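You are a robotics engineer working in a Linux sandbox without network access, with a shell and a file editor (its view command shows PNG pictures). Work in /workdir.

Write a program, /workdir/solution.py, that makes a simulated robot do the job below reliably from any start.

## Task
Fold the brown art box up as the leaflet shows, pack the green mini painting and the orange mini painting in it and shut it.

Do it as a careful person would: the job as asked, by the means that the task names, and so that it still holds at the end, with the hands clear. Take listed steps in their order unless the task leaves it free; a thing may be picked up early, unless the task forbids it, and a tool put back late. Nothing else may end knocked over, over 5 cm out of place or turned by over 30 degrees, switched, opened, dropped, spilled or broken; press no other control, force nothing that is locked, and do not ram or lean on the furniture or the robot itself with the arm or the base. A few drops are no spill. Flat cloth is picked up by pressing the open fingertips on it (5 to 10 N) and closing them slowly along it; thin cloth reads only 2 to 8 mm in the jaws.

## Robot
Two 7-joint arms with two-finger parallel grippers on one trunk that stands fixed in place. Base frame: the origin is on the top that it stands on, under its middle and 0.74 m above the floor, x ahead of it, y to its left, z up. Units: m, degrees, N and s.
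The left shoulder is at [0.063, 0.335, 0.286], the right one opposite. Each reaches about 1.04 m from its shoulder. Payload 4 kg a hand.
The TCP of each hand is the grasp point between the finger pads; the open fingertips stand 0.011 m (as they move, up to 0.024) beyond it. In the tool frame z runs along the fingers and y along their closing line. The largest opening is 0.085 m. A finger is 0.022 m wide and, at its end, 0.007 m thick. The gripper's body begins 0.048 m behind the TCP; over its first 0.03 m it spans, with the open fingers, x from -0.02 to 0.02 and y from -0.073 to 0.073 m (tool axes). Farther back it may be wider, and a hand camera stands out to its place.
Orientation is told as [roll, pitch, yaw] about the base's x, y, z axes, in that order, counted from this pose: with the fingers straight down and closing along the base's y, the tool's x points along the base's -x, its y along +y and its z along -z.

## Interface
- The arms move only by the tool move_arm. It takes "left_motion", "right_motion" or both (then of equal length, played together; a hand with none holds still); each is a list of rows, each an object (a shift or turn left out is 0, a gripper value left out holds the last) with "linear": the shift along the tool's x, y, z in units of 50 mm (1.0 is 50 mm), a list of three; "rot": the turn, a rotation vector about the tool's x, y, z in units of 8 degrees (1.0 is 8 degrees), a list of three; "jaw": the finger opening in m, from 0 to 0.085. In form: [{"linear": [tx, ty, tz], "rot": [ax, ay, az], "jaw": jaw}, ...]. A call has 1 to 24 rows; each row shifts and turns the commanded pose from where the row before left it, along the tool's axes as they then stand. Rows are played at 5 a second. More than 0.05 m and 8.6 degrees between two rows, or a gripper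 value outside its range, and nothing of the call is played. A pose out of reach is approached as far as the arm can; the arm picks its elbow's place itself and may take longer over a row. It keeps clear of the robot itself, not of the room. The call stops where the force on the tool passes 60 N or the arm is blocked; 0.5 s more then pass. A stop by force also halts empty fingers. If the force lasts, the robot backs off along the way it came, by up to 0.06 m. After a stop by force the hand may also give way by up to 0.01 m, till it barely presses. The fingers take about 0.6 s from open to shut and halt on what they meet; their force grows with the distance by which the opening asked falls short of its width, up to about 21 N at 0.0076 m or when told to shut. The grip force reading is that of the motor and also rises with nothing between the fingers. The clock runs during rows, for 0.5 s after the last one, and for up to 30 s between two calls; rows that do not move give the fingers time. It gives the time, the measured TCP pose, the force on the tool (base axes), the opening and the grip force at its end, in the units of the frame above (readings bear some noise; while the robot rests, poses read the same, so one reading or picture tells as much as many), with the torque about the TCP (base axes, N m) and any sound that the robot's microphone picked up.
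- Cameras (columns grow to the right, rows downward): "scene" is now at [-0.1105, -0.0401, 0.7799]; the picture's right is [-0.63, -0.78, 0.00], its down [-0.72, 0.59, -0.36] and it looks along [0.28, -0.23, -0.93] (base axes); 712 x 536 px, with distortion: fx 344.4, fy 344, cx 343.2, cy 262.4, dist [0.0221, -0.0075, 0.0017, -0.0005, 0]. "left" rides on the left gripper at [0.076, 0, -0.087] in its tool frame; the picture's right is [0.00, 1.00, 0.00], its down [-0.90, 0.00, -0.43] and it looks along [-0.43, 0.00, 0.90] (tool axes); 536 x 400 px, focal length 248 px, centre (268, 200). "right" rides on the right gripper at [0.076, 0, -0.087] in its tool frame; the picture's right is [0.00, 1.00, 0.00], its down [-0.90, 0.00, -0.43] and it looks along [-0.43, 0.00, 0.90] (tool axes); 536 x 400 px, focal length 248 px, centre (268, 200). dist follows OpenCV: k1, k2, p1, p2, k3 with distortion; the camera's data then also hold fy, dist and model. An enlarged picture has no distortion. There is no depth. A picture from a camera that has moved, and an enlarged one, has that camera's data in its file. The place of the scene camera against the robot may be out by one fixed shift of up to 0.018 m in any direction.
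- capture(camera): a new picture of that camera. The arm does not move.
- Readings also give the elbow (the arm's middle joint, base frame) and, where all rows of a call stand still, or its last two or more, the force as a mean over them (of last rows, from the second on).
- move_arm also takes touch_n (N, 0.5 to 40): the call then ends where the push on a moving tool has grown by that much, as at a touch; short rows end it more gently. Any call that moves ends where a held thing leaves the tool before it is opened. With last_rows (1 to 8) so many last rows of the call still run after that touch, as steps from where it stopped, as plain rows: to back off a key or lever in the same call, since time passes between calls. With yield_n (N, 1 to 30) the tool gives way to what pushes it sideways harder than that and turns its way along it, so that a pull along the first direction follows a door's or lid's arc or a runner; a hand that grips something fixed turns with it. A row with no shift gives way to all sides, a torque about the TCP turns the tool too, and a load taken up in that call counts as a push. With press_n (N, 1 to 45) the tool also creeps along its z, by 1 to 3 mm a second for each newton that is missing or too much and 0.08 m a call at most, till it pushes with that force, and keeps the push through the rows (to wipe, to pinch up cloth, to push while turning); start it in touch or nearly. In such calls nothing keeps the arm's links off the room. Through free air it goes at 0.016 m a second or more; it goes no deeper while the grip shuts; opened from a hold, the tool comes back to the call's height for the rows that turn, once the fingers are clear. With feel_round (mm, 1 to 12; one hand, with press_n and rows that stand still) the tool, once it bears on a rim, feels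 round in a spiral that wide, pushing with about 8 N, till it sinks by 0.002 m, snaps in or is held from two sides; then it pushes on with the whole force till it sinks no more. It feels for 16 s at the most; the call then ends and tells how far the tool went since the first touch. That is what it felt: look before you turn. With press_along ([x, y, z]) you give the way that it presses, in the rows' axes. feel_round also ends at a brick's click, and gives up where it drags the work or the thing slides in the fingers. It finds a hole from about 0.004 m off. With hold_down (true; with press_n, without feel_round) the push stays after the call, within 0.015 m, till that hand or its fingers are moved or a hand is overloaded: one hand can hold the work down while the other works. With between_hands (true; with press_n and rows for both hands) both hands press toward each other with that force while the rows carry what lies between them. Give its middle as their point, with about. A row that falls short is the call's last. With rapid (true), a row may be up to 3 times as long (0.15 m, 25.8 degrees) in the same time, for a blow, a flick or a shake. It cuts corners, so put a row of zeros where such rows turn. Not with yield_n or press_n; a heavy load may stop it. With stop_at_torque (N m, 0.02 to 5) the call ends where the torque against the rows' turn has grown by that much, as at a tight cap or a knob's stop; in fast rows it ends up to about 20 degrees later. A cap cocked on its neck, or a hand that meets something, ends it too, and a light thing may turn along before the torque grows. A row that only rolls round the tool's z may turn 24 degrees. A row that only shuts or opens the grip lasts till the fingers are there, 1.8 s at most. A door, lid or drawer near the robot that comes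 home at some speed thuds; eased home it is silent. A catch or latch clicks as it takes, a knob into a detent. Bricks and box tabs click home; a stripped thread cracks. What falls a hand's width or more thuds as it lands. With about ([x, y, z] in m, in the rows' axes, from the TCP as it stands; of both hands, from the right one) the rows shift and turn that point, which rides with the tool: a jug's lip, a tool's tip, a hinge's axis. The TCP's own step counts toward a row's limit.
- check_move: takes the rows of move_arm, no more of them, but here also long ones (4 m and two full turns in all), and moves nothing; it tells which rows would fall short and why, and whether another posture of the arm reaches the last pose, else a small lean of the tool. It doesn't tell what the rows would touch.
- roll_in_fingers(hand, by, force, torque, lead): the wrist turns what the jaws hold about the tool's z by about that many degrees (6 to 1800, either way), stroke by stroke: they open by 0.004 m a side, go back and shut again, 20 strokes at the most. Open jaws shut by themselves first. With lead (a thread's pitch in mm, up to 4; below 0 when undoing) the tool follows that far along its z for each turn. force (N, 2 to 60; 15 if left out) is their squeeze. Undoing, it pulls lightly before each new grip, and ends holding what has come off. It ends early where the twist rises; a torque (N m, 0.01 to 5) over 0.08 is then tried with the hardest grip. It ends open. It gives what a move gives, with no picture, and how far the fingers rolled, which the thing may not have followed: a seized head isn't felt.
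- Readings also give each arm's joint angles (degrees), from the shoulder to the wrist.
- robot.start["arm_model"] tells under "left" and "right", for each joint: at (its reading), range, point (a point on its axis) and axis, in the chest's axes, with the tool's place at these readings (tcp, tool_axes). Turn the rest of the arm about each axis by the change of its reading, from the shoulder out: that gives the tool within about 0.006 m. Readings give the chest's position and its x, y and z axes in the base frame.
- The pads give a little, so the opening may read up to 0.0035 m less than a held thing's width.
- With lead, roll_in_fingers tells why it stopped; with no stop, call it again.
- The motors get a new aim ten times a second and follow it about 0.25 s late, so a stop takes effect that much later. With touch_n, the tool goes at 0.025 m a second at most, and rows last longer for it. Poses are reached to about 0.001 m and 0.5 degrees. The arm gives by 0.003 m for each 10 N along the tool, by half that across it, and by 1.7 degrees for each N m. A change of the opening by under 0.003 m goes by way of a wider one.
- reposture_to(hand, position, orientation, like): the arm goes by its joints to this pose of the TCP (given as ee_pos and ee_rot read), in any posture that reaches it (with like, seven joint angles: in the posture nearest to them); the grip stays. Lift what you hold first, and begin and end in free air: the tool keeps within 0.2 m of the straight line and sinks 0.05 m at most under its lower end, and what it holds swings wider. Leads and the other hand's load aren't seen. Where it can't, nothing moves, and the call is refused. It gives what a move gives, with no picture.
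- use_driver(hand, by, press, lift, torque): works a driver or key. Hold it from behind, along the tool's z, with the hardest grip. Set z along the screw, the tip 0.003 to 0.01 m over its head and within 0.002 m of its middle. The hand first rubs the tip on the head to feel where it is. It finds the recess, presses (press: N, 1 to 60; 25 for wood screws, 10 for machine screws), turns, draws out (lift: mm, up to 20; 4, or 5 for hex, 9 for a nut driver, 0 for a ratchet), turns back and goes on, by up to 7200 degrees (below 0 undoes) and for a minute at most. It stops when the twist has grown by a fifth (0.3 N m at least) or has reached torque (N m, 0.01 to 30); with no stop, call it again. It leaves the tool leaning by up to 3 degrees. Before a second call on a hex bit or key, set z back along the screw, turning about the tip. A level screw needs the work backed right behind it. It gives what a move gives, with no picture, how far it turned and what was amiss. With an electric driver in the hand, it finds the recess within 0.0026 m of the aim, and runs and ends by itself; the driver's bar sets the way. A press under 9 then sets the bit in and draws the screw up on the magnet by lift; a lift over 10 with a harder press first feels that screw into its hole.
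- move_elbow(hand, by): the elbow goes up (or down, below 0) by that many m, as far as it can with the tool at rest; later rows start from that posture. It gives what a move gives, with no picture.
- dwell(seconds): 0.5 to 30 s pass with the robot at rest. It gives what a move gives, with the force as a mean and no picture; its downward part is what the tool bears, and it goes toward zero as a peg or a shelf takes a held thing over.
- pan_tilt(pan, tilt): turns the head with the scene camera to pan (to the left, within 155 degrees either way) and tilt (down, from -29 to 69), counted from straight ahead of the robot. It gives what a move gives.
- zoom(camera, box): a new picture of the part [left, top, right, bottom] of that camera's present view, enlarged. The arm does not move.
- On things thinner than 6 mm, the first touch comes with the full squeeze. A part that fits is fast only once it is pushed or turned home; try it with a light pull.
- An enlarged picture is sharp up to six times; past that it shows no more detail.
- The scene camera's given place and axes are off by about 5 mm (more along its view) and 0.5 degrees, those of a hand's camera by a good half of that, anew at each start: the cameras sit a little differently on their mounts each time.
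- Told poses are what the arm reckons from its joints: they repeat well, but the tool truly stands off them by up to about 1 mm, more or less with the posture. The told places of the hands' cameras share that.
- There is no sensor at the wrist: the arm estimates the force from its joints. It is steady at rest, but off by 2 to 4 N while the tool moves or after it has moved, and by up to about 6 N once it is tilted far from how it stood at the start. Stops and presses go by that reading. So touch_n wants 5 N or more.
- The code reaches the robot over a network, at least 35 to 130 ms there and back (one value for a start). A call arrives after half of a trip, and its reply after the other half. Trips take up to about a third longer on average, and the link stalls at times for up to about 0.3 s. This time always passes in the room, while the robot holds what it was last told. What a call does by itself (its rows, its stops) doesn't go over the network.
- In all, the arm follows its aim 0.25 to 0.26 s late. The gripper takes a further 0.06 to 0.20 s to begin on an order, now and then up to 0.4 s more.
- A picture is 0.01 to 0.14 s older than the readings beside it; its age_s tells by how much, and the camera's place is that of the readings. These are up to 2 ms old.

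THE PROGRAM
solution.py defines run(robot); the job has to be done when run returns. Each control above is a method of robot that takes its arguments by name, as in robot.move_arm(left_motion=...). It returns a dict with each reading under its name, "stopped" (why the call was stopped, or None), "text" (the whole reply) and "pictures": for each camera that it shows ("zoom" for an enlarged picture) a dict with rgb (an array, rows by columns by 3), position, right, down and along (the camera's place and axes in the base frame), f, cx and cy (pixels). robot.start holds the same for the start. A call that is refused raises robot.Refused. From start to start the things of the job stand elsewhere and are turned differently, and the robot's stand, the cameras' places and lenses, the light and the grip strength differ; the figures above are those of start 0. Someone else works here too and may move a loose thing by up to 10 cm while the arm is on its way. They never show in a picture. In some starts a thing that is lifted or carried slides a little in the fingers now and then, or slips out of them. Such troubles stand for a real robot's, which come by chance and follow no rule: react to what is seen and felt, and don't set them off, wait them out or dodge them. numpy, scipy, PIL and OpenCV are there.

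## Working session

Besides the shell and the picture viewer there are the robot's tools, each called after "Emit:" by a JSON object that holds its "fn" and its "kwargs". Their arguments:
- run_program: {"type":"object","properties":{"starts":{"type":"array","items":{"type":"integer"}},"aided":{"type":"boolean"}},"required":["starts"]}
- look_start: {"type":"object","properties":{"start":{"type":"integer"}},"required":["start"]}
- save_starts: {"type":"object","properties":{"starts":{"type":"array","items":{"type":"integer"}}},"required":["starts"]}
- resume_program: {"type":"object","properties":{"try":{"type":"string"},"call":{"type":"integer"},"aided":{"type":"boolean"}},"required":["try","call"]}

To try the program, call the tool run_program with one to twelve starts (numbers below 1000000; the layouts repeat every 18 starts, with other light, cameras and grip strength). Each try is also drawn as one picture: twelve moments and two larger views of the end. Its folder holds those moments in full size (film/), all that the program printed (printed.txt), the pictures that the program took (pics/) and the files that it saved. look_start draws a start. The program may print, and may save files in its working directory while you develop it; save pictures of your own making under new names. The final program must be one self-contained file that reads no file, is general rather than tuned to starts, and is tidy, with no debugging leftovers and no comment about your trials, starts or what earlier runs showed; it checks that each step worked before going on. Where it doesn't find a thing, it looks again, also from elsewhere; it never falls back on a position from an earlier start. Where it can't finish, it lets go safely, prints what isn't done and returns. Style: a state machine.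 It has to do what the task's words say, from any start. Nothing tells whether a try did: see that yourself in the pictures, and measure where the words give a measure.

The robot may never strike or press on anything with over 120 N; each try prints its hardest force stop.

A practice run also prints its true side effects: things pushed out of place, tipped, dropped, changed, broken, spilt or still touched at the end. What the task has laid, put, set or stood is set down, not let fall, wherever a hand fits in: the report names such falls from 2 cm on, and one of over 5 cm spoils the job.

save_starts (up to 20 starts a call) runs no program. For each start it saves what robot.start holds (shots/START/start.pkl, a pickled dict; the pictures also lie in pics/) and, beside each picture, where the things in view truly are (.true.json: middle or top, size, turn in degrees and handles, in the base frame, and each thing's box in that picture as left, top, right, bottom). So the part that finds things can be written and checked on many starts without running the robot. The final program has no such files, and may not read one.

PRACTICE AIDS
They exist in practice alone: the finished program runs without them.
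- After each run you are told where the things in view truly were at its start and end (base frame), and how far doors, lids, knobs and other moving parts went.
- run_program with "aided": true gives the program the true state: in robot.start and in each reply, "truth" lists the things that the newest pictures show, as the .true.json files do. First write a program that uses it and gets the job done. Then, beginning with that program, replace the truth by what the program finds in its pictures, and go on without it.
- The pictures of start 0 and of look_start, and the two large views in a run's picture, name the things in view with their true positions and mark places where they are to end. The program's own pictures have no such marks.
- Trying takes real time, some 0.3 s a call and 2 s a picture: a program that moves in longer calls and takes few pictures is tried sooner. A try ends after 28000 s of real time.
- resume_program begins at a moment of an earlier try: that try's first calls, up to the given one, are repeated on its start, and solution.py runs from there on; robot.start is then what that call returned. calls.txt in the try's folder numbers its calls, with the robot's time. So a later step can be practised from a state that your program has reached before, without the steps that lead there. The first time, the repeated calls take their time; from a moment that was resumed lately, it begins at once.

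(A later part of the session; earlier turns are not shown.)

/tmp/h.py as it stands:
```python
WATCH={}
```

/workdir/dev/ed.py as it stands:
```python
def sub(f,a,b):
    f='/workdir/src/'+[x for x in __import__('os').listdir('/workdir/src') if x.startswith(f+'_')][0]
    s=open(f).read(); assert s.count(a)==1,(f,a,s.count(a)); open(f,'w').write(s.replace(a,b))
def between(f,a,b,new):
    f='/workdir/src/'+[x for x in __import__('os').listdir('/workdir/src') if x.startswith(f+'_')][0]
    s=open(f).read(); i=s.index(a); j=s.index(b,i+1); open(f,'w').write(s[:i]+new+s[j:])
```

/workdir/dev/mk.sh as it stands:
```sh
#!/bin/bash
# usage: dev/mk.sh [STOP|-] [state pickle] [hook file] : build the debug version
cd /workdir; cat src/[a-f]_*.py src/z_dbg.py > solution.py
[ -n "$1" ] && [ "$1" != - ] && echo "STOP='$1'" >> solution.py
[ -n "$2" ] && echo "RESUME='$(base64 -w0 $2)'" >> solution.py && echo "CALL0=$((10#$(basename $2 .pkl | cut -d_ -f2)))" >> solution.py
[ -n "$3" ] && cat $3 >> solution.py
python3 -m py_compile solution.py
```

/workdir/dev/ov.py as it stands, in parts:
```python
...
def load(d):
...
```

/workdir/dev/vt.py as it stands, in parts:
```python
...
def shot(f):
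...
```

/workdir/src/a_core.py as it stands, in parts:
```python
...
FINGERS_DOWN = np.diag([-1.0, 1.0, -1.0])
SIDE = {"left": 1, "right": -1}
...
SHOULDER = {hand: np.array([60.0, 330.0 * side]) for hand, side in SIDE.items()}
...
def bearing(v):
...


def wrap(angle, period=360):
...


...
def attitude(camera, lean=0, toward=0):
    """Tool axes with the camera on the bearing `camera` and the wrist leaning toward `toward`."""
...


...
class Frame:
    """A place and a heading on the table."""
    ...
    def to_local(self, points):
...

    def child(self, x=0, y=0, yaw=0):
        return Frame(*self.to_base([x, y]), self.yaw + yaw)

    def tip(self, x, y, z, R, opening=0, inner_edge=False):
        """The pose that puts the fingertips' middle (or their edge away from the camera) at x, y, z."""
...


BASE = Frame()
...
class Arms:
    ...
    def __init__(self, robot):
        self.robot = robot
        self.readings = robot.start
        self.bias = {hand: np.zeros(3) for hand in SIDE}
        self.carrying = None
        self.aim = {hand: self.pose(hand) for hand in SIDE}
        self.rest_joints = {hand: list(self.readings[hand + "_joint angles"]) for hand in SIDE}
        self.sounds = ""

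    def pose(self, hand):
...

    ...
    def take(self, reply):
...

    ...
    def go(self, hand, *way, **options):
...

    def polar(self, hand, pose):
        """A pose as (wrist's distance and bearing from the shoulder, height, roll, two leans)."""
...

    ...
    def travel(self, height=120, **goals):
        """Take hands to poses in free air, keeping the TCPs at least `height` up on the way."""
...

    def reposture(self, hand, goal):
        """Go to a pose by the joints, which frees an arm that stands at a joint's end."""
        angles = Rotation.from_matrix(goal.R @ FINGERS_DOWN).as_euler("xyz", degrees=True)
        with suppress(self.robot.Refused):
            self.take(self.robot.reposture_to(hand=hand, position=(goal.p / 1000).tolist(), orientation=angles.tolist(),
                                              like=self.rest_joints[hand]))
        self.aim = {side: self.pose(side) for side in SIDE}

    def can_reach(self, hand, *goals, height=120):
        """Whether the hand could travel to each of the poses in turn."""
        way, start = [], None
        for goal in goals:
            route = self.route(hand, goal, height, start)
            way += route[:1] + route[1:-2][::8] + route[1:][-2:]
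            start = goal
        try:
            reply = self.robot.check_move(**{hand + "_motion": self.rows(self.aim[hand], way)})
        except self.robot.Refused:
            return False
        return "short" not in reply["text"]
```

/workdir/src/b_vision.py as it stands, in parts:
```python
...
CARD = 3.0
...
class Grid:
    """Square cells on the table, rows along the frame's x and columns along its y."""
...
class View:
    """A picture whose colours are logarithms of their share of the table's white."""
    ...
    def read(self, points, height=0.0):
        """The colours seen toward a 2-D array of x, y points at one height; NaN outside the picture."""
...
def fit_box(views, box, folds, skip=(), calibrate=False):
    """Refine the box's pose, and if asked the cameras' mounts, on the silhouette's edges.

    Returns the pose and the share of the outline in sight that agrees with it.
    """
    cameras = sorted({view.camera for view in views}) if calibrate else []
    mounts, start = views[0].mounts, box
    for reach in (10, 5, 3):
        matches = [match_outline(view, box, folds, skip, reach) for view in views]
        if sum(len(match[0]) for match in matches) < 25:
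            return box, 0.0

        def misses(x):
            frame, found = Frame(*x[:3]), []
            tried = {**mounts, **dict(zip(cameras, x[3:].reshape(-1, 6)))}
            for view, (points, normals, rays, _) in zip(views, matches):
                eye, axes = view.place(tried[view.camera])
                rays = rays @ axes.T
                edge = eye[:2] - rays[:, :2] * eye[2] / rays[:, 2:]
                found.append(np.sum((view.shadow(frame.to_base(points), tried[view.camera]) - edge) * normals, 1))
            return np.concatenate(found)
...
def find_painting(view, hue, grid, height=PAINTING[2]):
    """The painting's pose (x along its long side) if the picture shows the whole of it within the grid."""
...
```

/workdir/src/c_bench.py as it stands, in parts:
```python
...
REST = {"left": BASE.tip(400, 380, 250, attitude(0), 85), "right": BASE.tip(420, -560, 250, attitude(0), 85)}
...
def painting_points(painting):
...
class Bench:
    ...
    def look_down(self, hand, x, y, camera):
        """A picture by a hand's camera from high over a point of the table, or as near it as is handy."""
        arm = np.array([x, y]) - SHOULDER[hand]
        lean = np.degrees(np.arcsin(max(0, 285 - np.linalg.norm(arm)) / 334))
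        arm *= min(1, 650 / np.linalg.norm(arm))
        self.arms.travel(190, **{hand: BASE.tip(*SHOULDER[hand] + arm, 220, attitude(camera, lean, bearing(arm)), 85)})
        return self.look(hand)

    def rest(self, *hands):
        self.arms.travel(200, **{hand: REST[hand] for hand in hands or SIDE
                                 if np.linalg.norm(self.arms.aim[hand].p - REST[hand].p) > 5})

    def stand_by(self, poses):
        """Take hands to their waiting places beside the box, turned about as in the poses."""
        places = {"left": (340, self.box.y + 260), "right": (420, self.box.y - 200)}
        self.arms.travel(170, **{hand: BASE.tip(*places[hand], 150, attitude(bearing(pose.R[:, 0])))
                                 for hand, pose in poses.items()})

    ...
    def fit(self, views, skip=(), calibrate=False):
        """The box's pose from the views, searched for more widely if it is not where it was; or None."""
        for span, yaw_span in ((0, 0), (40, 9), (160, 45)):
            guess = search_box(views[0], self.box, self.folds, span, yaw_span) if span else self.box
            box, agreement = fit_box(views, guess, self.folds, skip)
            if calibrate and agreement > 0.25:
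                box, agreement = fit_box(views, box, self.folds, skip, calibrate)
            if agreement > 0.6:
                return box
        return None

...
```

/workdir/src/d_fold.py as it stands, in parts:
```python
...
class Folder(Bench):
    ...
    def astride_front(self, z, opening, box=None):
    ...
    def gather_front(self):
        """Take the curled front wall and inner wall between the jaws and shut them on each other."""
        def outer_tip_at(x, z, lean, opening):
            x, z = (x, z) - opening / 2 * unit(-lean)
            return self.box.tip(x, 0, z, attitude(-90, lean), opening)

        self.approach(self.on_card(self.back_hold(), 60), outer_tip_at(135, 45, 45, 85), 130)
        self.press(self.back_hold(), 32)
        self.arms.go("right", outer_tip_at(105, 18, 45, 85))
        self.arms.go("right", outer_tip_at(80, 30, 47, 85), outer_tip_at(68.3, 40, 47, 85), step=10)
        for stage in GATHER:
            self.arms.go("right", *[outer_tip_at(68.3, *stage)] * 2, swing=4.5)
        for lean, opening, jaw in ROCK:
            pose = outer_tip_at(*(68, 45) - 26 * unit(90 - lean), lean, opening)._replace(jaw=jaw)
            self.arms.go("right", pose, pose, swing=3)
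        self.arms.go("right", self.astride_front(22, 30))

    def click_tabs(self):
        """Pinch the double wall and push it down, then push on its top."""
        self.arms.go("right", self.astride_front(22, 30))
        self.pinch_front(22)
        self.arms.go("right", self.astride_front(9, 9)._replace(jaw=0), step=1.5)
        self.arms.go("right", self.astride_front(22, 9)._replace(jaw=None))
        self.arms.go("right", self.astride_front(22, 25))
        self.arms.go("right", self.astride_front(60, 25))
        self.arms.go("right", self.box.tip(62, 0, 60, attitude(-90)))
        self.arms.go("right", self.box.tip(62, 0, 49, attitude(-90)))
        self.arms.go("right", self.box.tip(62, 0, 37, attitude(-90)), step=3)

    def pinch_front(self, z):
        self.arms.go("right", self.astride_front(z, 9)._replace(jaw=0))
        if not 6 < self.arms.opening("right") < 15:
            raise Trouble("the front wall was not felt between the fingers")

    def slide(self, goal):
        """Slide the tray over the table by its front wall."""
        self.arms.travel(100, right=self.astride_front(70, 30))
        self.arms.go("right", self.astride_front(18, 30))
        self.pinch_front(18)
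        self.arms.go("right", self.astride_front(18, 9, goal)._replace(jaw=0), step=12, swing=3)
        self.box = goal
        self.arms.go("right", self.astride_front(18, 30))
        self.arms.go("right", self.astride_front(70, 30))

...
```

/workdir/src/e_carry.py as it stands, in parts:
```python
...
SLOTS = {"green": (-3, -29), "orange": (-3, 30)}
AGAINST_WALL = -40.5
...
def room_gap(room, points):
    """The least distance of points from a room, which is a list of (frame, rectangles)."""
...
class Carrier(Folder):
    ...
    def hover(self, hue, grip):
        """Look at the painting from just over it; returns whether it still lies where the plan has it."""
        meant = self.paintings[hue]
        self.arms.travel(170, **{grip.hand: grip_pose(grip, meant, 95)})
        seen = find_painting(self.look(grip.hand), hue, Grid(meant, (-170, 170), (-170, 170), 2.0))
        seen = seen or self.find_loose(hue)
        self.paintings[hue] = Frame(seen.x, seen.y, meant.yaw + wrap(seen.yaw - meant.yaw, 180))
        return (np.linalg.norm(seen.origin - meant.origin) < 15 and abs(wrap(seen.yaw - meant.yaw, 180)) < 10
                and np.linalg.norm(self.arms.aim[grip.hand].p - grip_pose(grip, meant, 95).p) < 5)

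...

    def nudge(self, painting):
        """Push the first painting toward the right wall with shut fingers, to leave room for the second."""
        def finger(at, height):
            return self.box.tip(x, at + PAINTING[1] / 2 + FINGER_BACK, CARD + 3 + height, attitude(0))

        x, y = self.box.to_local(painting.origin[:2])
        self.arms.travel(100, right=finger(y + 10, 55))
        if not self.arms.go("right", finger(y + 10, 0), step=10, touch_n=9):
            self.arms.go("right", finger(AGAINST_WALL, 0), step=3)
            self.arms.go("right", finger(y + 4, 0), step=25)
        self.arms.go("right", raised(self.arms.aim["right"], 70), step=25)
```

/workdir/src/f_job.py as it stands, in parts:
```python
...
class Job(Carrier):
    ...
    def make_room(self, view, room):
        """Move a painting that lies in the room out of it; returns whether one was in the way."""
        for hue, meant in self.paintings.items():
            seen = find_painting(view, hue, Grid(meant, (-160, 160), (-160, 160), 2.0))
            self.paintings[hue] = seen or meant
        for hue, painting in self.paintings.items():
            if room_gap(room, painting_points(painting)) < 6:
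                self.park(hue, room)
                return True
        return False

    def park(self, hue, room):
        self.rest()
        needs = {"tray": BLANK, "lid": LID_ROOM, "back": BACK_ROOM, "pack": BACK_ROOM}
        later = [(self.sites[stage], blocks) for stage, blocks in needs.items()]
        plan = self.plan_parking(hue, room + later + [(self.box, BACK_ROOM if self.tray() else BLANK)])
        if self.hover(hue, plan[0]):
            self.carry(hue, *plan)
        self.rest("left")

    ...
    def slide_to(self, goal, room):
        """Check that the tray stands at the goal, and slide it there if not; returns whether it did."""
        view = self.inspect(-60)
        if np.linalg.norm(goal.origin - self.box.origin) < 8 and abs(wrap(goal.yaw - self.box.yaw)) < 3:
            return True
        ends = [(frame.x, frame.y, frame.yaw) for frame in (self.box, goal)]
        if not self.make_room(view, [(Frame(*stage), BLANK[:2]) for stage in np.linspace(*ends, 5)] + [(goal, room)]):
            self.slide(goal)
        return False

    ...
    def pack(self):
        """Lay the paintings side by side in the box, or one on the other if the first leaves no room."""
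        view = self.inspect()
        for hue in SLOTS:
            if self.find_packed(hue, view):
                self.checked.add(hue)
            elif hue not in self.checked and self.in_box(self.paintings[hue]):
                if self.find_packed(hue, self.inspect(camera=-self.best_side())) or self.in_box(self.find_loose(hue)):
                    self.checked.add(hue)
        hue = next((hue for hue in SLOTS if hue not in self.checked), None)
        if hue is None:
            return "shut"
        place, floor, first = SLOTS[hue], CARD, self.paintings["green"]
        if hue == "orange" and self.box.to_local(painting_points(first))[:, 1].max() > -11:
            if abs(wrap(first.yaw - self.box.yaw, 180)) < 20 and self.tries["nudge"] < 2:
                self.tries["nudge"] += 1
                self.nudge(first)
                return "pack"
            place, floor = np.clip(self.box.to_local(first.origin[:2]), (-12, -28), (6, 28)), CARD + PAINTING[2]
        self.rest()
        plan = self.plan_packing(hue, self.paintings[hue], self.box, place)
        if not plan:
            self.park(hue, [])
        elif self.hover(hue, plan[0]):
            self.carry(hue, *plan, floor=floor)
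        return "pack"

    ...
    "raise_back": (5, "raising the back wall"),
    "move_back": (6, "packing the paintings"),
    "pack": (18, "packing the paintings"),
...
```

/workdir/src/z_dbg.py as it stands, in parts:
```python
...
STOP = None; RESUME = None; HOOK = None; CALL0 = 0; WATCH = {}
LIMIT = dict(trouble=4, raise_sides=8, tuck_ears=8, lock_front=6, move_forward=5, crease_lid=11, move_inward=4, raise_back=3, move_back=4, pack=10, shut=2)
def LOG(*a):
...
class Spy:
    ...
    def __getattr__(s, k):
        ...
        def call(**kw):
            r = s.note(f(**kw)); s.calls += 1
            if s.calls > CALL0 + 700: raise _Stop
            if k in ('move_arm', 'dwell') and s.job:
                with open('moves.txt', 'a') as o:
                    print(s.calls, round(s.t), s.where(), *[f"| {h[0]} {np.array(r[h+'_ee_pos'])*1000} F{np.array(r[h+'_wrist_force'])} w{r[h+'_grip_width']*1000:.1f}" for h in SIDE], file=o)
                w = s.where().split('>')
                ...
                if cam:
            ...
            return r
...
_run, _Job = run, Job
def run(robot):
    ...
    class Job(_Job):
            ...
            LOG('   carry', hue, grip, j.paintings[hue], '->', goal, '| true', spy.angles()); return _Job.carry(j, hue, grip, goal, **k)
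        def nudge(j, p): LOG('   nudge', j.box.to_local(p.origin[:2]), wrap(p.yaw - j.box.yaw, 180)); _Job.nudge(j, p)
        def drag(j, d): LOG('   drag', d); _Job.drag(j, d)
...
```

```bash
cd /workdir; python3 - <<'E'
import pickle,numpy as np
s=pickle.load(open('shots/0/start.pkl','rb'))
for h in ('left','right'):
    m=s['arm_model'][h]; print(h,m['range']); print(np.round(m['point'],3).tolist()); print(np.round(m['axis'],2).tolist())
E
head -c 600 runs/051_start25/calls.txt; echo; sed -n '16,19p' runs/051_start25/calls.txt | cut -c1-400; ls runs/051_start25; cat dev/chk.py | head -30
```

```text
left [[-175.0, 175.0], [-126.0, 126.0], [-175.0, 175.0], [2.0, 145.0], [-175.0, 175.0], [-117.0, 117.0], [-175.0, 175.0]]
[[0.06, 0.33, -0.128], [0.063, 0.335, 0.0], [0.187, 0.273, 0.158], [0.305, 0.202, 0.317], [0.462, 0.064, 0.316], [0.543, -0.003, 0.315], [0.543, -0.003, 0.148]]
[[0.0, 0.0, -1.0], [0.48, 0.88, 0.0], [0.58, -0.32, 0.75], [0.63, 0.76, -0.16], [0.77, -0.64, -0.01], [0.64, 0.77, 0.0], [0.0, 0.0, -1.0]]
right [[-175.0, 175.0], [-126.0, 126.0], [-175.0, 175.0], [2.0, 145.0], [-175.0, 175.0], [-117.0, 117.0], [-175.0, 175.0]]
[[0.06, -0.33, -0.128], [0.058, -0.335, 0.0], [0.145, -0.37, 0.189], [0.237, -0.393, 0.376], [0.382, -0.524, 0.303], [0.454, -0.592, 0.266], [0.454, -0.592, 0.099]]
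[[0.0, 0.0, 1.0], [0.3, 0.95, 0.0], [-0.42, 0.13, -0.9], [0.63, 0.75, -0.18], [-0.68, 0.65, 0.35], [0.69, 0.72, 0.0], [-0.0, 0.0, 1.0]]
1 5.2 s move_arm
2 5.2 s capture
3 9.2 s move_arm
4 9.2 s capture
5 14.4 s move_arm
6 14.4 s capture
7 14.8 s capture
8 16.6 s capture
9 23.6 s move_arm
10 23.7 s capture
11 28.1 s move_arm
12 28.9 s move_arm
13 30.2 s move_arm
14 31.9 s move_arm
15 32.9 s move_arm
16 36.4 s move_arm
17 36.5 s capture
18 39.2 s move_arm
19 40.6 s move_arm
20 41.5 s move_arm
21 42.6 s move_arm
22 43.4 s move_arm
23 48.1 s move_arm
24 52.8 s move_arm
25 52.8 s capture
26 55.4 s move_arm
27 56.7 s move_arm
28 57.7 s move_arm
29 58.8 s move_arm
30 59.5 s move_arm
31 64.2 s move_arm
32 68.2 s move_arm
33 68.2 s cap
16 36.4 s move_arm
17 36.5 s capture
18 39.2 s move_arm
19 40.6 s move_arm
calls.txt
film
film.png
log.txt
moves.txt
note_001.json
note_002.json
note_003.json
note_004.json
note_005.json
note_006.json
note_007.json
note_008.json
note_009.json
note_010.json
note_011.json
pics
printed.txt
solution.py
state_0000.pkl
state_0008.pkl
state_0015.pkl
state_0023.pkl
state_0031.pkl
state_0039.pkl
state_0047.pkl
"offline reach and clearance checks"
import sys,pickle; sys.path.insert(0,'/workdir/dev')
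import numpy as np
from kin import Arm
_d=pickle.load(open('/workdir/shots/10/start.pkl','rb'))
ARM={h:Arm(_d['arm_model'][h],np.array(_d['chest position'])) for h in('left','right')}
def ext(w): return np.interp(w,[0,20,40,60,85],[24,23.3,21.3,17.8,11])
def boxes(w):
    e=ext(w); a=w/2; B=[]   # x0,x1,y0,y1,h0,h1
    top=np.interp(w,[0,85],[62,73])
    for s in(1,-1):
        L=[(-11,11,a,a+6.5,-e,-e+37),(-11,11,a,a+12.5,-e+6,-e+37)]
        for k in range(5):
            f0,f1=k/5,(k+1)/5; h0=-e+30+(63+e-30)*f0; h1=-e+30+(63+e-30)*f1
            y1=a+22+(top-a-22)*f1
            L.append((-18,18,a*(1-f1),y1,h0,h1))
        for b in L: B.append((b[0],b[1],*sorted((s*b[2],s*b[3])),b[4],b[5]))
    B+=[(-20,20,-top,top,63,80),(-30,30,-50,50,80,100),(-38,38,-28,28,95,150),(-28,28,-38,38,95,150),(-53,-30,-19,19,82,122),(30,100,-21,21,80,118),(38,80,-45,45,130,170),(-42,42,-30,30,150,310),(-30,30,-42,42,150,310)]
    B=np.array(B,float); return np.c_[B[:,:4],-B[:,5],-B[:,4]]/1000
_c={}
def cloud(w):
    w=round(w)
    if w not in _c:
        B=boxes(w); P=[]
        for b in B:
            g=np.meshgrid(*[np.linspace(b[2*i],b[2*i+1],max(2,int((b[2*i+1]-b[2*i])/0.014)+2)) for i in range(3)],indexing='ij')
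            m=np.zeros(g[0].shape,bool); m[[0,-1]]=True; m[:,[0,-1]]=True; m[:,:,[0,-1]]=True
            P.append(np.stack([a[m] for a in g],-1))
        _c[w]=(B,np.vstack(P))
    return _c[w]
```

View /workdir/runs/051_start25/film.png

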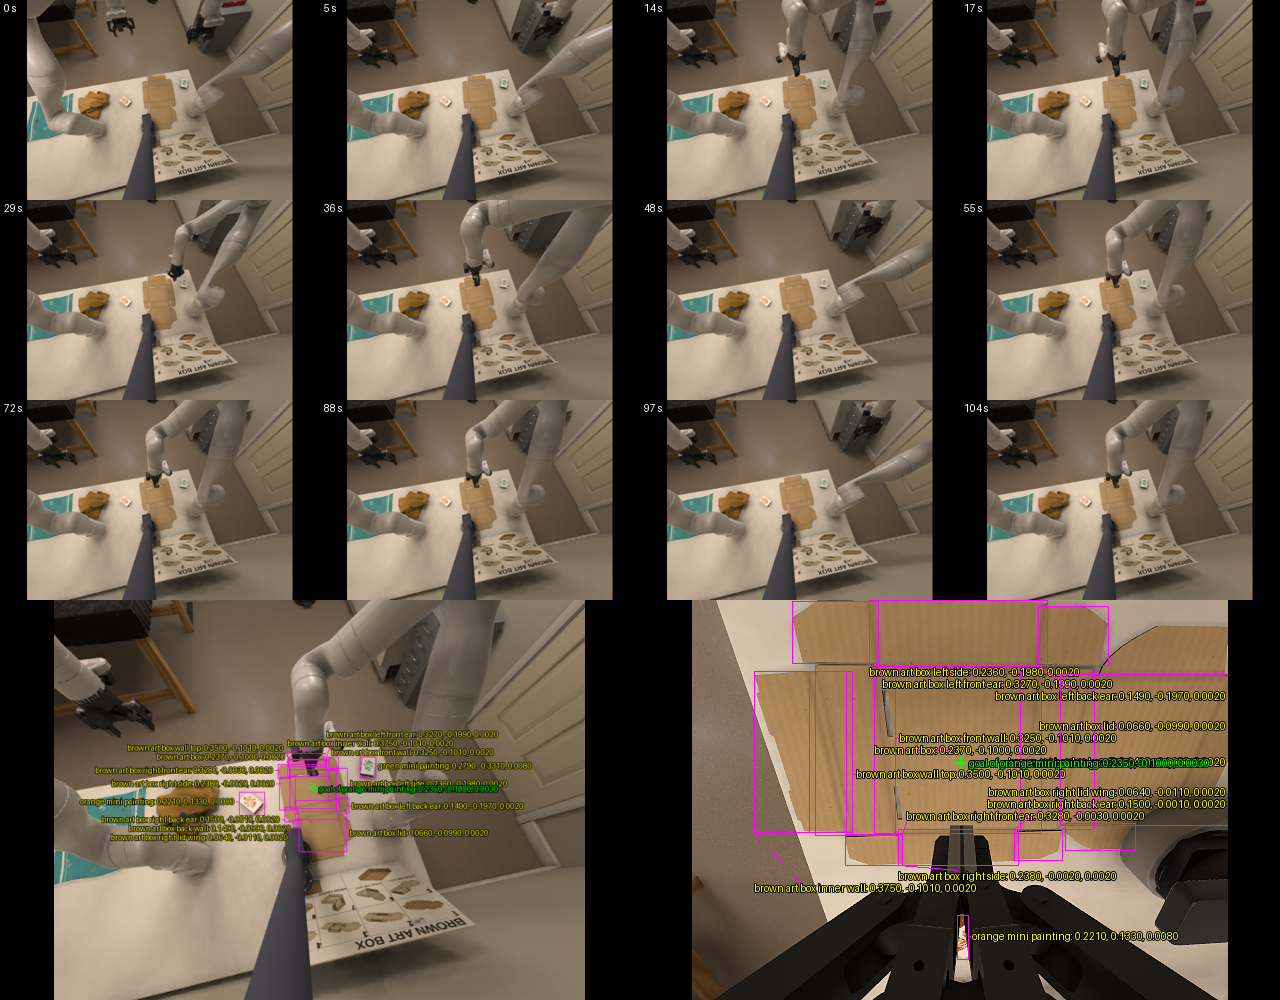

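```bash
cd /workdir; python3 - <<'E'
exec(open('/workdir/dev/ed.py').read())
sub('z','''w{r[h+'_grip_width']*1000:.1f}" for h in SIDE], file=o)''','''w{r[h+'_grip_width']*1000:.1f}" for h in SIDE], '|| J', *[np.round(r[h+'_joint angles']).astype(int) for h in SIDE], file=o)''')
E
echo "LIMIT['trouble']=0" > /tmp/h.py; dev/mk.sh - "" /tmp/h.py
```

```text
(no output)
```

Emit:
{"fn": "run_program", "kwargs": {"starts": [25], "aided": true}}

```text
start 25: the program ran to its end; ended at 39 s after 17 calls; force stops 0; side effects: none; picture: runs/052_start25/film.png
truly, at the start (base frame, m): brown art box middle [0.237, -0.118, 0.002], turned 84.0 degrees; green mini painting middle [0.279, -0.331, 0.008], turned 67.0 degrees; brown art box inside top [0.236, -0.118, 0.003], turned 84.0 degrees; orange mini painting middle [0.221, 0.133, 0.008], turned 131.0 degrees; brown art box left front ear middle [0.318, -0.225, 0.002], turned to -0.0 degrees (shut 90.0, open 0.0); brown art box right front ear middle [0.337, -0.03, 0.002], turned to -0.0 degrees (shut 90.0, open 0.0); brown art box left side middle [0.228, -0.216, 0.002], turned to 0.0 degrees (shut 90.0, open 0.0); brown art box inner wall middle [0.374, -0.132, 0.002], turned to 0.0 degrees (shut 90.0, open 0.0); brown art box wall top middle [0.35, -0.129, 0.002], turned to -0.0 degrees (shut 90.0, open 0.0); brown art box front wall middle [0.325, -0.127, 0.002], turned to -0.0 degrees (shut 90.0, open 0.0); brown art box right side middle [0.247, -0.021, 0.002], turned to 0.0 degrees (shut 90.0, open 0.0); brown art box left back ear middle [0.141, -0.207, 0.002], turned to 0.0 degrees (shut 90.0, open 0.0)
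truly, at the end (base frame, m): brown art box middle [0.238, -0.1, 0.002], turned 89.0 degrees; green mini painting middle [0.279, -0.331, 0.008], turned 67.0 degrees; brown art box inside top [0.236, -0.1, 0.003], turned 89.0 degrees; orange mini painting middle [0.221, 0.133, 0.008], turned 131.0 degrees; brown art box front wall middle [0.326, -0.101, 0.002], turned to 0.0 degrees (shut 90.0, open 0.0); brown art box right side middle [0.239, -0.002, 0.002], turned to 0.0 degrees (shut 90.0, open 0.0); brown art box back wall middle [0.149, -0.099, 0.002], turned to -0.0 degrees (shut 90.0, open 0.0); brown art box left side middle [0.236, -0.198, 0.002], turned to -0.0 degrees (shut 90.0, open 0.0); brown art box wall top middle [0.351, -0.102, 0.002], turned to -0.0 degrees (shut 90.0, open 0.0); brown art box right front ear middle [0.329, -0.003, 0.002], turned to 0.0 degrees (shut 90.0, open 0.0); brown art box inner wall middle [0.375, -0.102, 0.002], turned to -0.0 degrees (shut 90.0, open 0.0); brown art box left front ear middle [0.327, -0.199, 0.002], turned to 0.0 degrees (shut 90.0, open 0.0); brown art box right back ear middle [0.151, -0.001, 0.002], turned to 0.0 degrees (shut 90.0, open 0.0); brown art box left back ear middle [0.149, -0.197, 0.002], turned to 0.0 degrees (shut 90.0, open 0.0); brown art box lid middle [0.066, -0.098, 0.002], turned to 0.0 degrees (shut 90.0, open 0.0); brown art box right lid wing middle [0.065, -0.01, 0.002], turned to 0.0 degrees (shut 90.0, open 0.0)
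truly, parts that move: brown art box left front ear turns from 90 (shut) to 0 (open) degrees: -0 at the start, -0 to -0 on the way, 0 at the end; brown art box right front ear turns from 90 (shut) to 0 (open) degrees: -0 at the start, -0 to -0 on the way, 0 at the end; brown art box left side turns from 90 (shut) to 0 (open) degrees: 0 at the start, 0 to 0 on the way, -0 at the end; brown art box inner wall turns from 90 (shut) to 0 (open) degrees: 0 at the start, 0 to 0 on the way, -0 at the end; brown art box wall top turns from 90 (shut) to 0 (open) degrees: -0 at the start, -0 to -0 on the way, -0 at the end; brown art box front wall turns from 90 (shut) to 0 (open) degrees: -0 at the start, -0 to -0 on the way, 0 at the end; brown art box right side turns from 90 (shut) to 0 (open) degrees: 0 at the start, 0 to 0 on the way, 0 at the end; brown art box left back ear turns from 90 (shut) to 0 (open) degrees: 0 at the start, 0 to 0 on the way, 0 at the end
stopped at None
```

```bash
cd /workdir; sed -E 's/\| l .*\| r/r/; s/F\[[^]]*\]//' runs/052_start25/moves.txt | cut -c1-220
```

```text
1 5 survey:1219>rest:622>travel:237 r [ 420.  -560.   260.6]  w85.1 || J [  5   8  16 107  -2  65  12] [111 -24 132  94  18  71  17]
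3 9 survey:1223>look_down:618>travel:237 r [ 300.6 -102.6  230.2]  w85.1 || J [  5   8  16 107  -2  65  11] [ 175  -11  128  114   10   59 -142]
5 14 survey:1223>look_down:618>travel:237 r [ 300.9 -102.8  230.2]  w85.1 || J [  5   8  16 107  -2  65  11] [163 -49  76 114  47  84 -11]
9 24 place_blank:1246>inspect:1541>inspect:659>look_down:618>travel:237 r [ 241.3 -108.1  230.6]  w85.1 || J [  5   8  16 107  -2  65  11] [ 159   -4  108  121    5   58 -144]
11 28 place_blank:1264>swing:1547>swing:774>travel:237 r [ 313.  -258.5   49.9]  w0.0 || J [  5   8  16 107  -2  65  11] [145 -54 113 129  53  55 -74]
12 30 place_blank:1264>swing:1547>swing:775 r [ 313.4 -253.3   26. ]  w0.0 || J [  5   8  16 107  -2  65  11] [148 -56 117 129  58  52 -77]
13 31 place_blank:1264>swing:1547>swing:776 r [ 326.6 -225.    26. ]  w0.0 || J [  5   8  16 107  -2  65  11] [153 -58 116 125  57  55 -75]
14 32 place_blank:1264>swing:1547>swing:777 r [ 326.2 -230.9   66.1]  w0.0 || J [  5   8  16 107  -2  65  11] [149 -54 110 124  50  59 -71]
15 36 place_blank:1246>inspect:1541>inspect:659>look_down:618>travel:237 r [240.7 -89.8 229.9]  w85.1 || J [  5   8  16 107  -2  65  11] [ 168   -8  111  119   10   59 -152]
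17 39 place_blank:1268>drag:1546>drag:760>travel:237 r [246.2 -94.3 139.5]  w0.0 || J [  5   8  16 107  -2  65  11] [ 175  -29  112  127   33   48 -175]
```

```bash
cd /workdir; python3 - <<'E'
import pickle,numpy as np,glob,sys
for k in sorted(int(p.split('/')[1]) for p in glob.glob('shots/*/start.pkl'))[:40]:
    s=pickle.load(open(f'shots/{k}/start.pkl','rb'))
    print(k,*[f"{np.round(s[h+'_joint angles']).astype(int).tolist()} {np.round(np.array(s[h+'_ee_pos'])*1000).astype(int).tolist()}" for h in('left','right')])
sys.path.insert(0,'dev'); import chk
exec(open('src/a_core.py').read())
for h,p in (('left',(400,380,250)),('right',(420,-560,250))):
    P=BASE.tip(*p,attitude(0),85)
    q,e,_=chk.ARM[h].ik(P.p/1000,P.R,np.radians([0,20,0,100,0,60,0]),n=200); print(h,np.round(np.degrees(q)),e)
E
```

```text
0 [29, 41, -14, 50, 9, 89, 141] [543, -3, 292] [-18, 26, 24, 86, -11, 70, -136] [454, -592, 243]
1 [32, 42, -8, 50, 6, 89, 142] [543, -13, 284] [16, 35, 51, 79, -27, 78, -144] [552, -446, 252]
2 [47, 29, -6, 81, 3, 70, 126] [371, -60, 236] [24, 19, 58, 100, -17, 71, -142] [430, -457, 269]
3 [53, 23, 8, 86, -4, 71, 136] [376, -10, 261] [-21, 23, 25, 79, -10, 80, -134] [436, -614, 307]
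4 [36, 26, -20, 80, 9, 76, 124] [375, -33, 277] [-6, 25, 34, 90, -15, 69, -138] [461, -549, 243]
5 [35, 46, -10, 36, 7, 98, 139] [541, -50, 314] [28, 13, 58, 93, -11, 80, -149] [422, -443, 332]
6 [51, 22, 8, 90, -3, 68, 138] [377, 10, 249] [12, 21, 47, 91, -16, 75, -143] [458, -484, 286]
7 [33, 44, -10, 38, 7, 98, 140] [542, -32, 320] [-17, 25, 24, 90, -11, 68, -137] [449, -581, 235]
8 [52, 26, 2, 68, -1, 87, 130] [372, -55, 337] [-79, 23, 16, 80, -6, 77, -85] [65, -802, 290]
9 [35, 48, -16, 35, 12, 98, 136] [540, -62, 303] [-88, 5, 3, 97, 0, 78, -90] [62, -676, 330]
10 [47, 26, -3, 85, 2, 69, 130] [375, -31, 243] [-24, 22, 23, 79, -9, 81, -133] [418, -626, 316]
11 [52, 22, 8, 88, -3, 70, 137] [376, 1, 256] [9, 29, 44, 87, -21, 73, -142] [507, -485, 247]
12 [34, 44, -9, 42, 6, 94, 140] [543, -30, 306] [-10, 27, 31, 83, -14, 74, -138] [478, -569, 262]
13 [43, 24, -4, 89, 2, 68, 132] [376, -1, 244] [-34, 22, 10, 82, -4, 76, -136] [410, -631, 291]
14 [42, 24, -7, 85, 3, 72, 130] [376, -11, 265] [-74, 24, 24, 78, -10, 80, -82] [68, -805, 306]
15 [33, 41, -3, 41, 2, 98, 144] [543, -5, 334] [-73, 24, 26, 80, -10, 78, -81] [64, -802, 296]
16 [52, 38, 11, 58, -7, 84, 137] [451, -90, 275] [-25, 22, 23, 78, -8, 82, -132] [416, -627, 320]
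17 [41, 29, -16, 82, 8, 70, 123] [373, -50, 239] [-25, 21, 18, 87, -6, 73, -137] [418, -600, 277]
left [ -4.   8.   5. 107.  -1.  65.   9.] 1.4092447277659013e-16
right [-30.  19.   3.  93.  -1.  69.  34.] 1.5220735631342237e-16
```

```bash
cd /workdir; cat dev/vt.py | head -30; cat > /tmp/t.py <<'E'
import sys; sys.argv=['x']
exec(open('/workdir/dev/ov.py').read().split("if __name__")[0])
N,S=load('runs/051_start21'); S0=pickle.load(open('runs/051_start21/state_0048.pkl','rb'))
L=[n for n in N if n['cam']=='left' and n['call']<70]; print([(n['call'],n['file']) for n in L])
for pair in (L[:2],L[2:4]):
    M={k:v.copy() for k,v in S0['mounts'].items()}; V=[View('left',shot(n['file']),M) for n in pair]
    b,a=fit_box(V,Frame(*S0['box']),{}); print(b,a)
    for i in range(3):
        b,a=fit_box(V,b,{},(),True); print('  ',b,a,M['left'])
cv2.imwrite('/tmp/m.png',np.vstack([np.hstack([cv2.imread(n['file']) for n in p]) for p in (L[:2],L[2:4])]))
E
python3 /tmp/t.py
```

```text
"offline helpers for the vision code"
import sys,glob,json,pickle,time,os
src=''.join(open(f).read() for f in sorted(glob.glob('/workdir/src/[ab]_*.py')))
exec(src)
np.set_printoptions(precision=2,suppress=True,linewidth=200)
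def shot(f):
    f=f.replace('.png',''); j=json.load(open(f+'.json')); j['rgb']=cv2.imread(f+'.png')[:,:,::-1].copy(); return j
def zero(): return {c:np.zeros(6) for c in('scene','left','right')}
def tframe(t): return Frame(t['centre'][0]*1000,t['centre'][1]*1000,t['yaw']-90)
def start_truth(s):
    T={}
    for f in glob.glob(f'/workdir/shots/{s}/pics/*.true.json'):
        for t in json.load(open(f))['things']: T[t['name']]=t
    return T
def notes(d):
    "pictures of a run with their notes"
    P=[(f,np.array(json.load(open(f[:-4]+'.json'))['position'])) for f in sorted(glob.glob(d+'/pics/*.png'))]; out=[]; k=0
    P=[p for p in P if '/000_' not in p[0]]
    for n in sorted(glob.glob(d+'/note_*.json')):
        n=json.load(open(n))
        while k<len(P) and (np.abs(P[k][1]-n['position']).max()>2e-4): k+=1
        if k==len(P): break
        n['file']=P[k][0]; n['T']={t['name'].replace('brown art box ',''):t for t in n['truth'] or []}; out.append(n); k+=1
    return out
def diff(a,b,per=360): return np.array([a.x-b.x,a.y-b.y,wrap(a.yaw-b.yaw,per)])
[(51, 'runs/051_start21/pics/062_left.png'), (53, 'runs/051_start21/pics/065_left.png'), (60, 'runs/051_start21/pics/073_left.png'), (62, 'runs/051_start21/pics/076_left.png')]
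(324.3, -116.8) mm, 0.1 degrees 0.21178343949044587
   (321.5, -113.7) mm, 0.1 degrees 0.8171701112877583 [-1.08 -3.07 -6.78  0.03 -0.05 -0.01]
   (321.5, -113.7) mm, 0.1 degrees 0.8171701112877583 [-1.08 -3.07 -6.78  0.03 -0.05 -0.01]
   (321.5, -113.7) mm, 0.1 degrees 0.8155802861685215 [-1.08 -3.07 -6.78  0.03 -0.05 -0.01]
(324.3, -116.9) mm, 0.1 degrees 0.20063694267515925
   (321.7, -113.9) mm, 0.1 degrees 0.8164556962025317 [-0.69 -3.02 -6.69  0.03 -0.09 -0.04]
   (321.7, -113.9) mm, 0.1 degrees 0.8177496038034865 [-0.7  -3.03 -6.69  0.03 -0.09 -0.04]
   (321.7, -113.9) mm, 0.1 degrees 0.8161648177496038 [-0.69 -3.02 -6.69  0.03 -0.09 -0.04]
```

View /tmp/m.png

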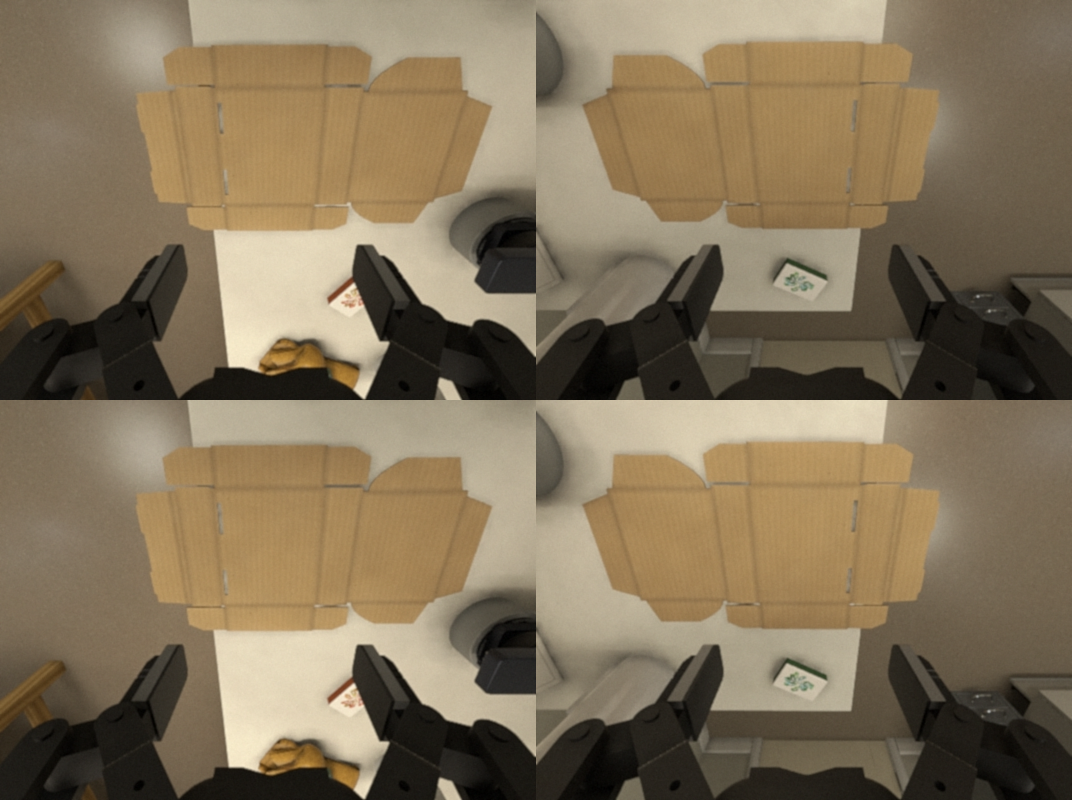

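```bash
cd /workdir; python3 - <<'E'
exec(open('/workdir/dev/ed.py').read())
sub('a','''        self.rest_joints = {hand: list(self.readings[hand + "_joint angles"]) for hand in SIDE}
''','')
between('a','    def reposture(','    def can_reach','''    def reposture(self, hand, goal):
        """Go to a pose by the joints, into the plain posture with the elbow up."""
        _, direction, _, roll = self.polar(hand, goal)[:4]
        plain = [-SIDE[hand] * float(direction), 15, 0, 100, 0, 65, -SIDE[hand] * float(roll)]
        angles = Rotation.from_matrix(goal.R @ FINGERS_DOWN).as_euler("xyz", degrees=True)
        with suppress(self.robot.Refused):
            self.take(self.robot.reposture_to(hand=hand, position=((goal.p - self.bias[hand]) / 1000).tolist(),
                                              orientation=angles.tolist(), like=plain))
            self.aim[hand] = self.pose(hand)

    def fly(self, height, **goals):
        """Travel to poses high over the table, and there untwist an upper arm that has wound up."""
        self.travel(height, **goals)
        for hand, goal in goals.items():
            if abs(self.readings[hand + "_joint angles"][2]) > 50:
                self.reposture(hand, goal)

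''')
sub('c','''        self.arms.travel(190, **{hand: BASE.tip(*SHOULDER''','''        self.arms.fly(190, **{hand: BASE.tip(*SHOULDER''')
sub('c','''        self.arms.travel(200, **{hand: REST[hand] for hand in hands or SIDE
                                 if''','''        self.arms.fly(200, **{hand: REST[hand] for hand in hands or SIDE
                              if''')
sub('c','''        self.arms.travel(170, **{hand: BASE.tip(*places[hand], 150, attitude(bearing(pose.R[:, 0])))
                                 for''','''        self.arms.fly(170, **{hand: BASE.tip(*places[hand], 150, attitude(bearing(pose.R[:, 0])))
                              for''')
sub('c','''        for span, yaw_span in ((0, 0), (40, 9), (160, 45)):''','''        mounts = dict(self.mounts)
        for span, yaw_span in ((0, 0), (40, 9), (160, 45)):''')
sub('c','''            if calibrate and agreement > 0.25:''','''            if calibrate:''')
sub('c','''                return box
        return None''','''                return box
            self.mounts.update(mounts)
        return None''')
sub('d','''        self.arms.go("right", self.astride_front(18, 30))
        self.pinch_front(18)
        self.arms.go("right", self.astride_front(18, 9, goal)._replace(jaw=0), step=12, swing=3)
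        self.box = goal
        self.arms.go("right", self.astride_front(18, 30))''','''        self.arms.go("right", self.astride_front(22, 30))
        self.pinch_front()
        self.arms.go("right", self.astride_front(22, 9, goal)._replace(jaw=0), step=12, swing=3)
        self.box = goal
        self.arms.go("right", self.astride_front(22, 30))''')
sub('d','self.pinch_front(22)','self.pinch_front()')
sub('d','''    def pinch_front(self, z):
        self.arms.go("right", self.astride_front(z, 9)''','''    def pinch_front(self):
        self.arms.go("right", self.astride_front(22, 9)''')
between('f','        for hue, meant in self.paintings.items():','    def park(','''        loose = [hue for hue in SLOTS if hue not in self.checked]
        for hue in loose:
            meant = self.paintings[hue]
            self.paintings[hue] = find_painting(view, hue, Grid(meant, (-160, 160), (-160, 160), 2.0)) or meant
        for hue in loose:
            if room_gap(room, painting_points(self.paintings[hue])) < 6:
                self.park(hue, room)
                return True
        return False

''')
sub('f','''        if np.linalg.norm(goal.origin - self.box.origin) < 8 and abs(wrap(goal.yaw - self.box.yaw)) < 3:''','''        if self.box.near(goal, 8, 3):''')
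sub('a','''    def child(self''','''    def near(self, other, distance, angle):
        return np.linalg.norm(self.origin - other.origin) < distance and abs(wrap(self.yaw - other.yaw)) < angle

    def child(self''')
sub('e','''        return (np.linalg.norm(seen.origin - meant.origin) < 15 and abs(wrap(seen.yaw - meant.yaw, 180)) < 10
''','''        return (self.paintings[hue].near(meant, 15, 10)
''')
sub('f','''        if hue is None:
            return "shut"
        place, floor, first = SLOTS[hue], CARD, self.paintings["green"]
        if hue == "orange" and self.box.to_local(painting_points(first))[:, 1].max() > -11:
            if abs(wrap(first.yaw - self.box.yaw, 180)) < 20 and self.tries["nudge"] < 2:''','''        if not self.box.near(self.sites["pack"], 30, 10):
            return "move_back"
        if hue is None:
            return "shut"
        place, floor, first = SLOTS[hue], CARD, self.paintings["green"]
        (x, y), askew = self.box.to_local(first.origin[:2]), abs(wrap(first.yaw - self.box.yaw, 180))
        if hue == "orange" and (y > AGAINST_WALL + 5 or askew > 12):
            if askew < 25 and self.tries["nudge"] < 2:''')
sub('f','np.clip(self.box.to_local(first.origin[:2]), (-12, -28), (6, 28))','np.clip((x, y), (-12, -28), (6, 28))')
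sub('f','self.nudge(first)','self.nudge(x, y)')
sub('e','def nudge(self, painting):','def nudge(self, x, y):')
sub('e','''        x, y = self.box.to_local(painting.origin[:2])
''','')
sub('e','Push the first painting toward','Push the painting at x, y toward')
sub('z',"def nudge(j, p): LOG('   nudge', j.box.to_local(p.origin[:2]), wrap(p.yaw - j.box.yaw, 180)); _Job.nudge(j, p)","def nudge(j, x, y): LOG('   nudge', round(x), round(y)); _Job.nudge(j, x, y)")
sub('z',"if k in ('move_arm', 'dwell') and s.job:","if k in ('move_arm', 'dwell', 'reposture_to') and s.job:")
sub('f','"move_back": (6,','"move_back": (9,')
sub('z','move_back=4','move_back=7')
E
dev/mk.sh -; awk 'length>120{print FILENAME": "FNR}' src/[a-f]*
```

```text
(no output)
```

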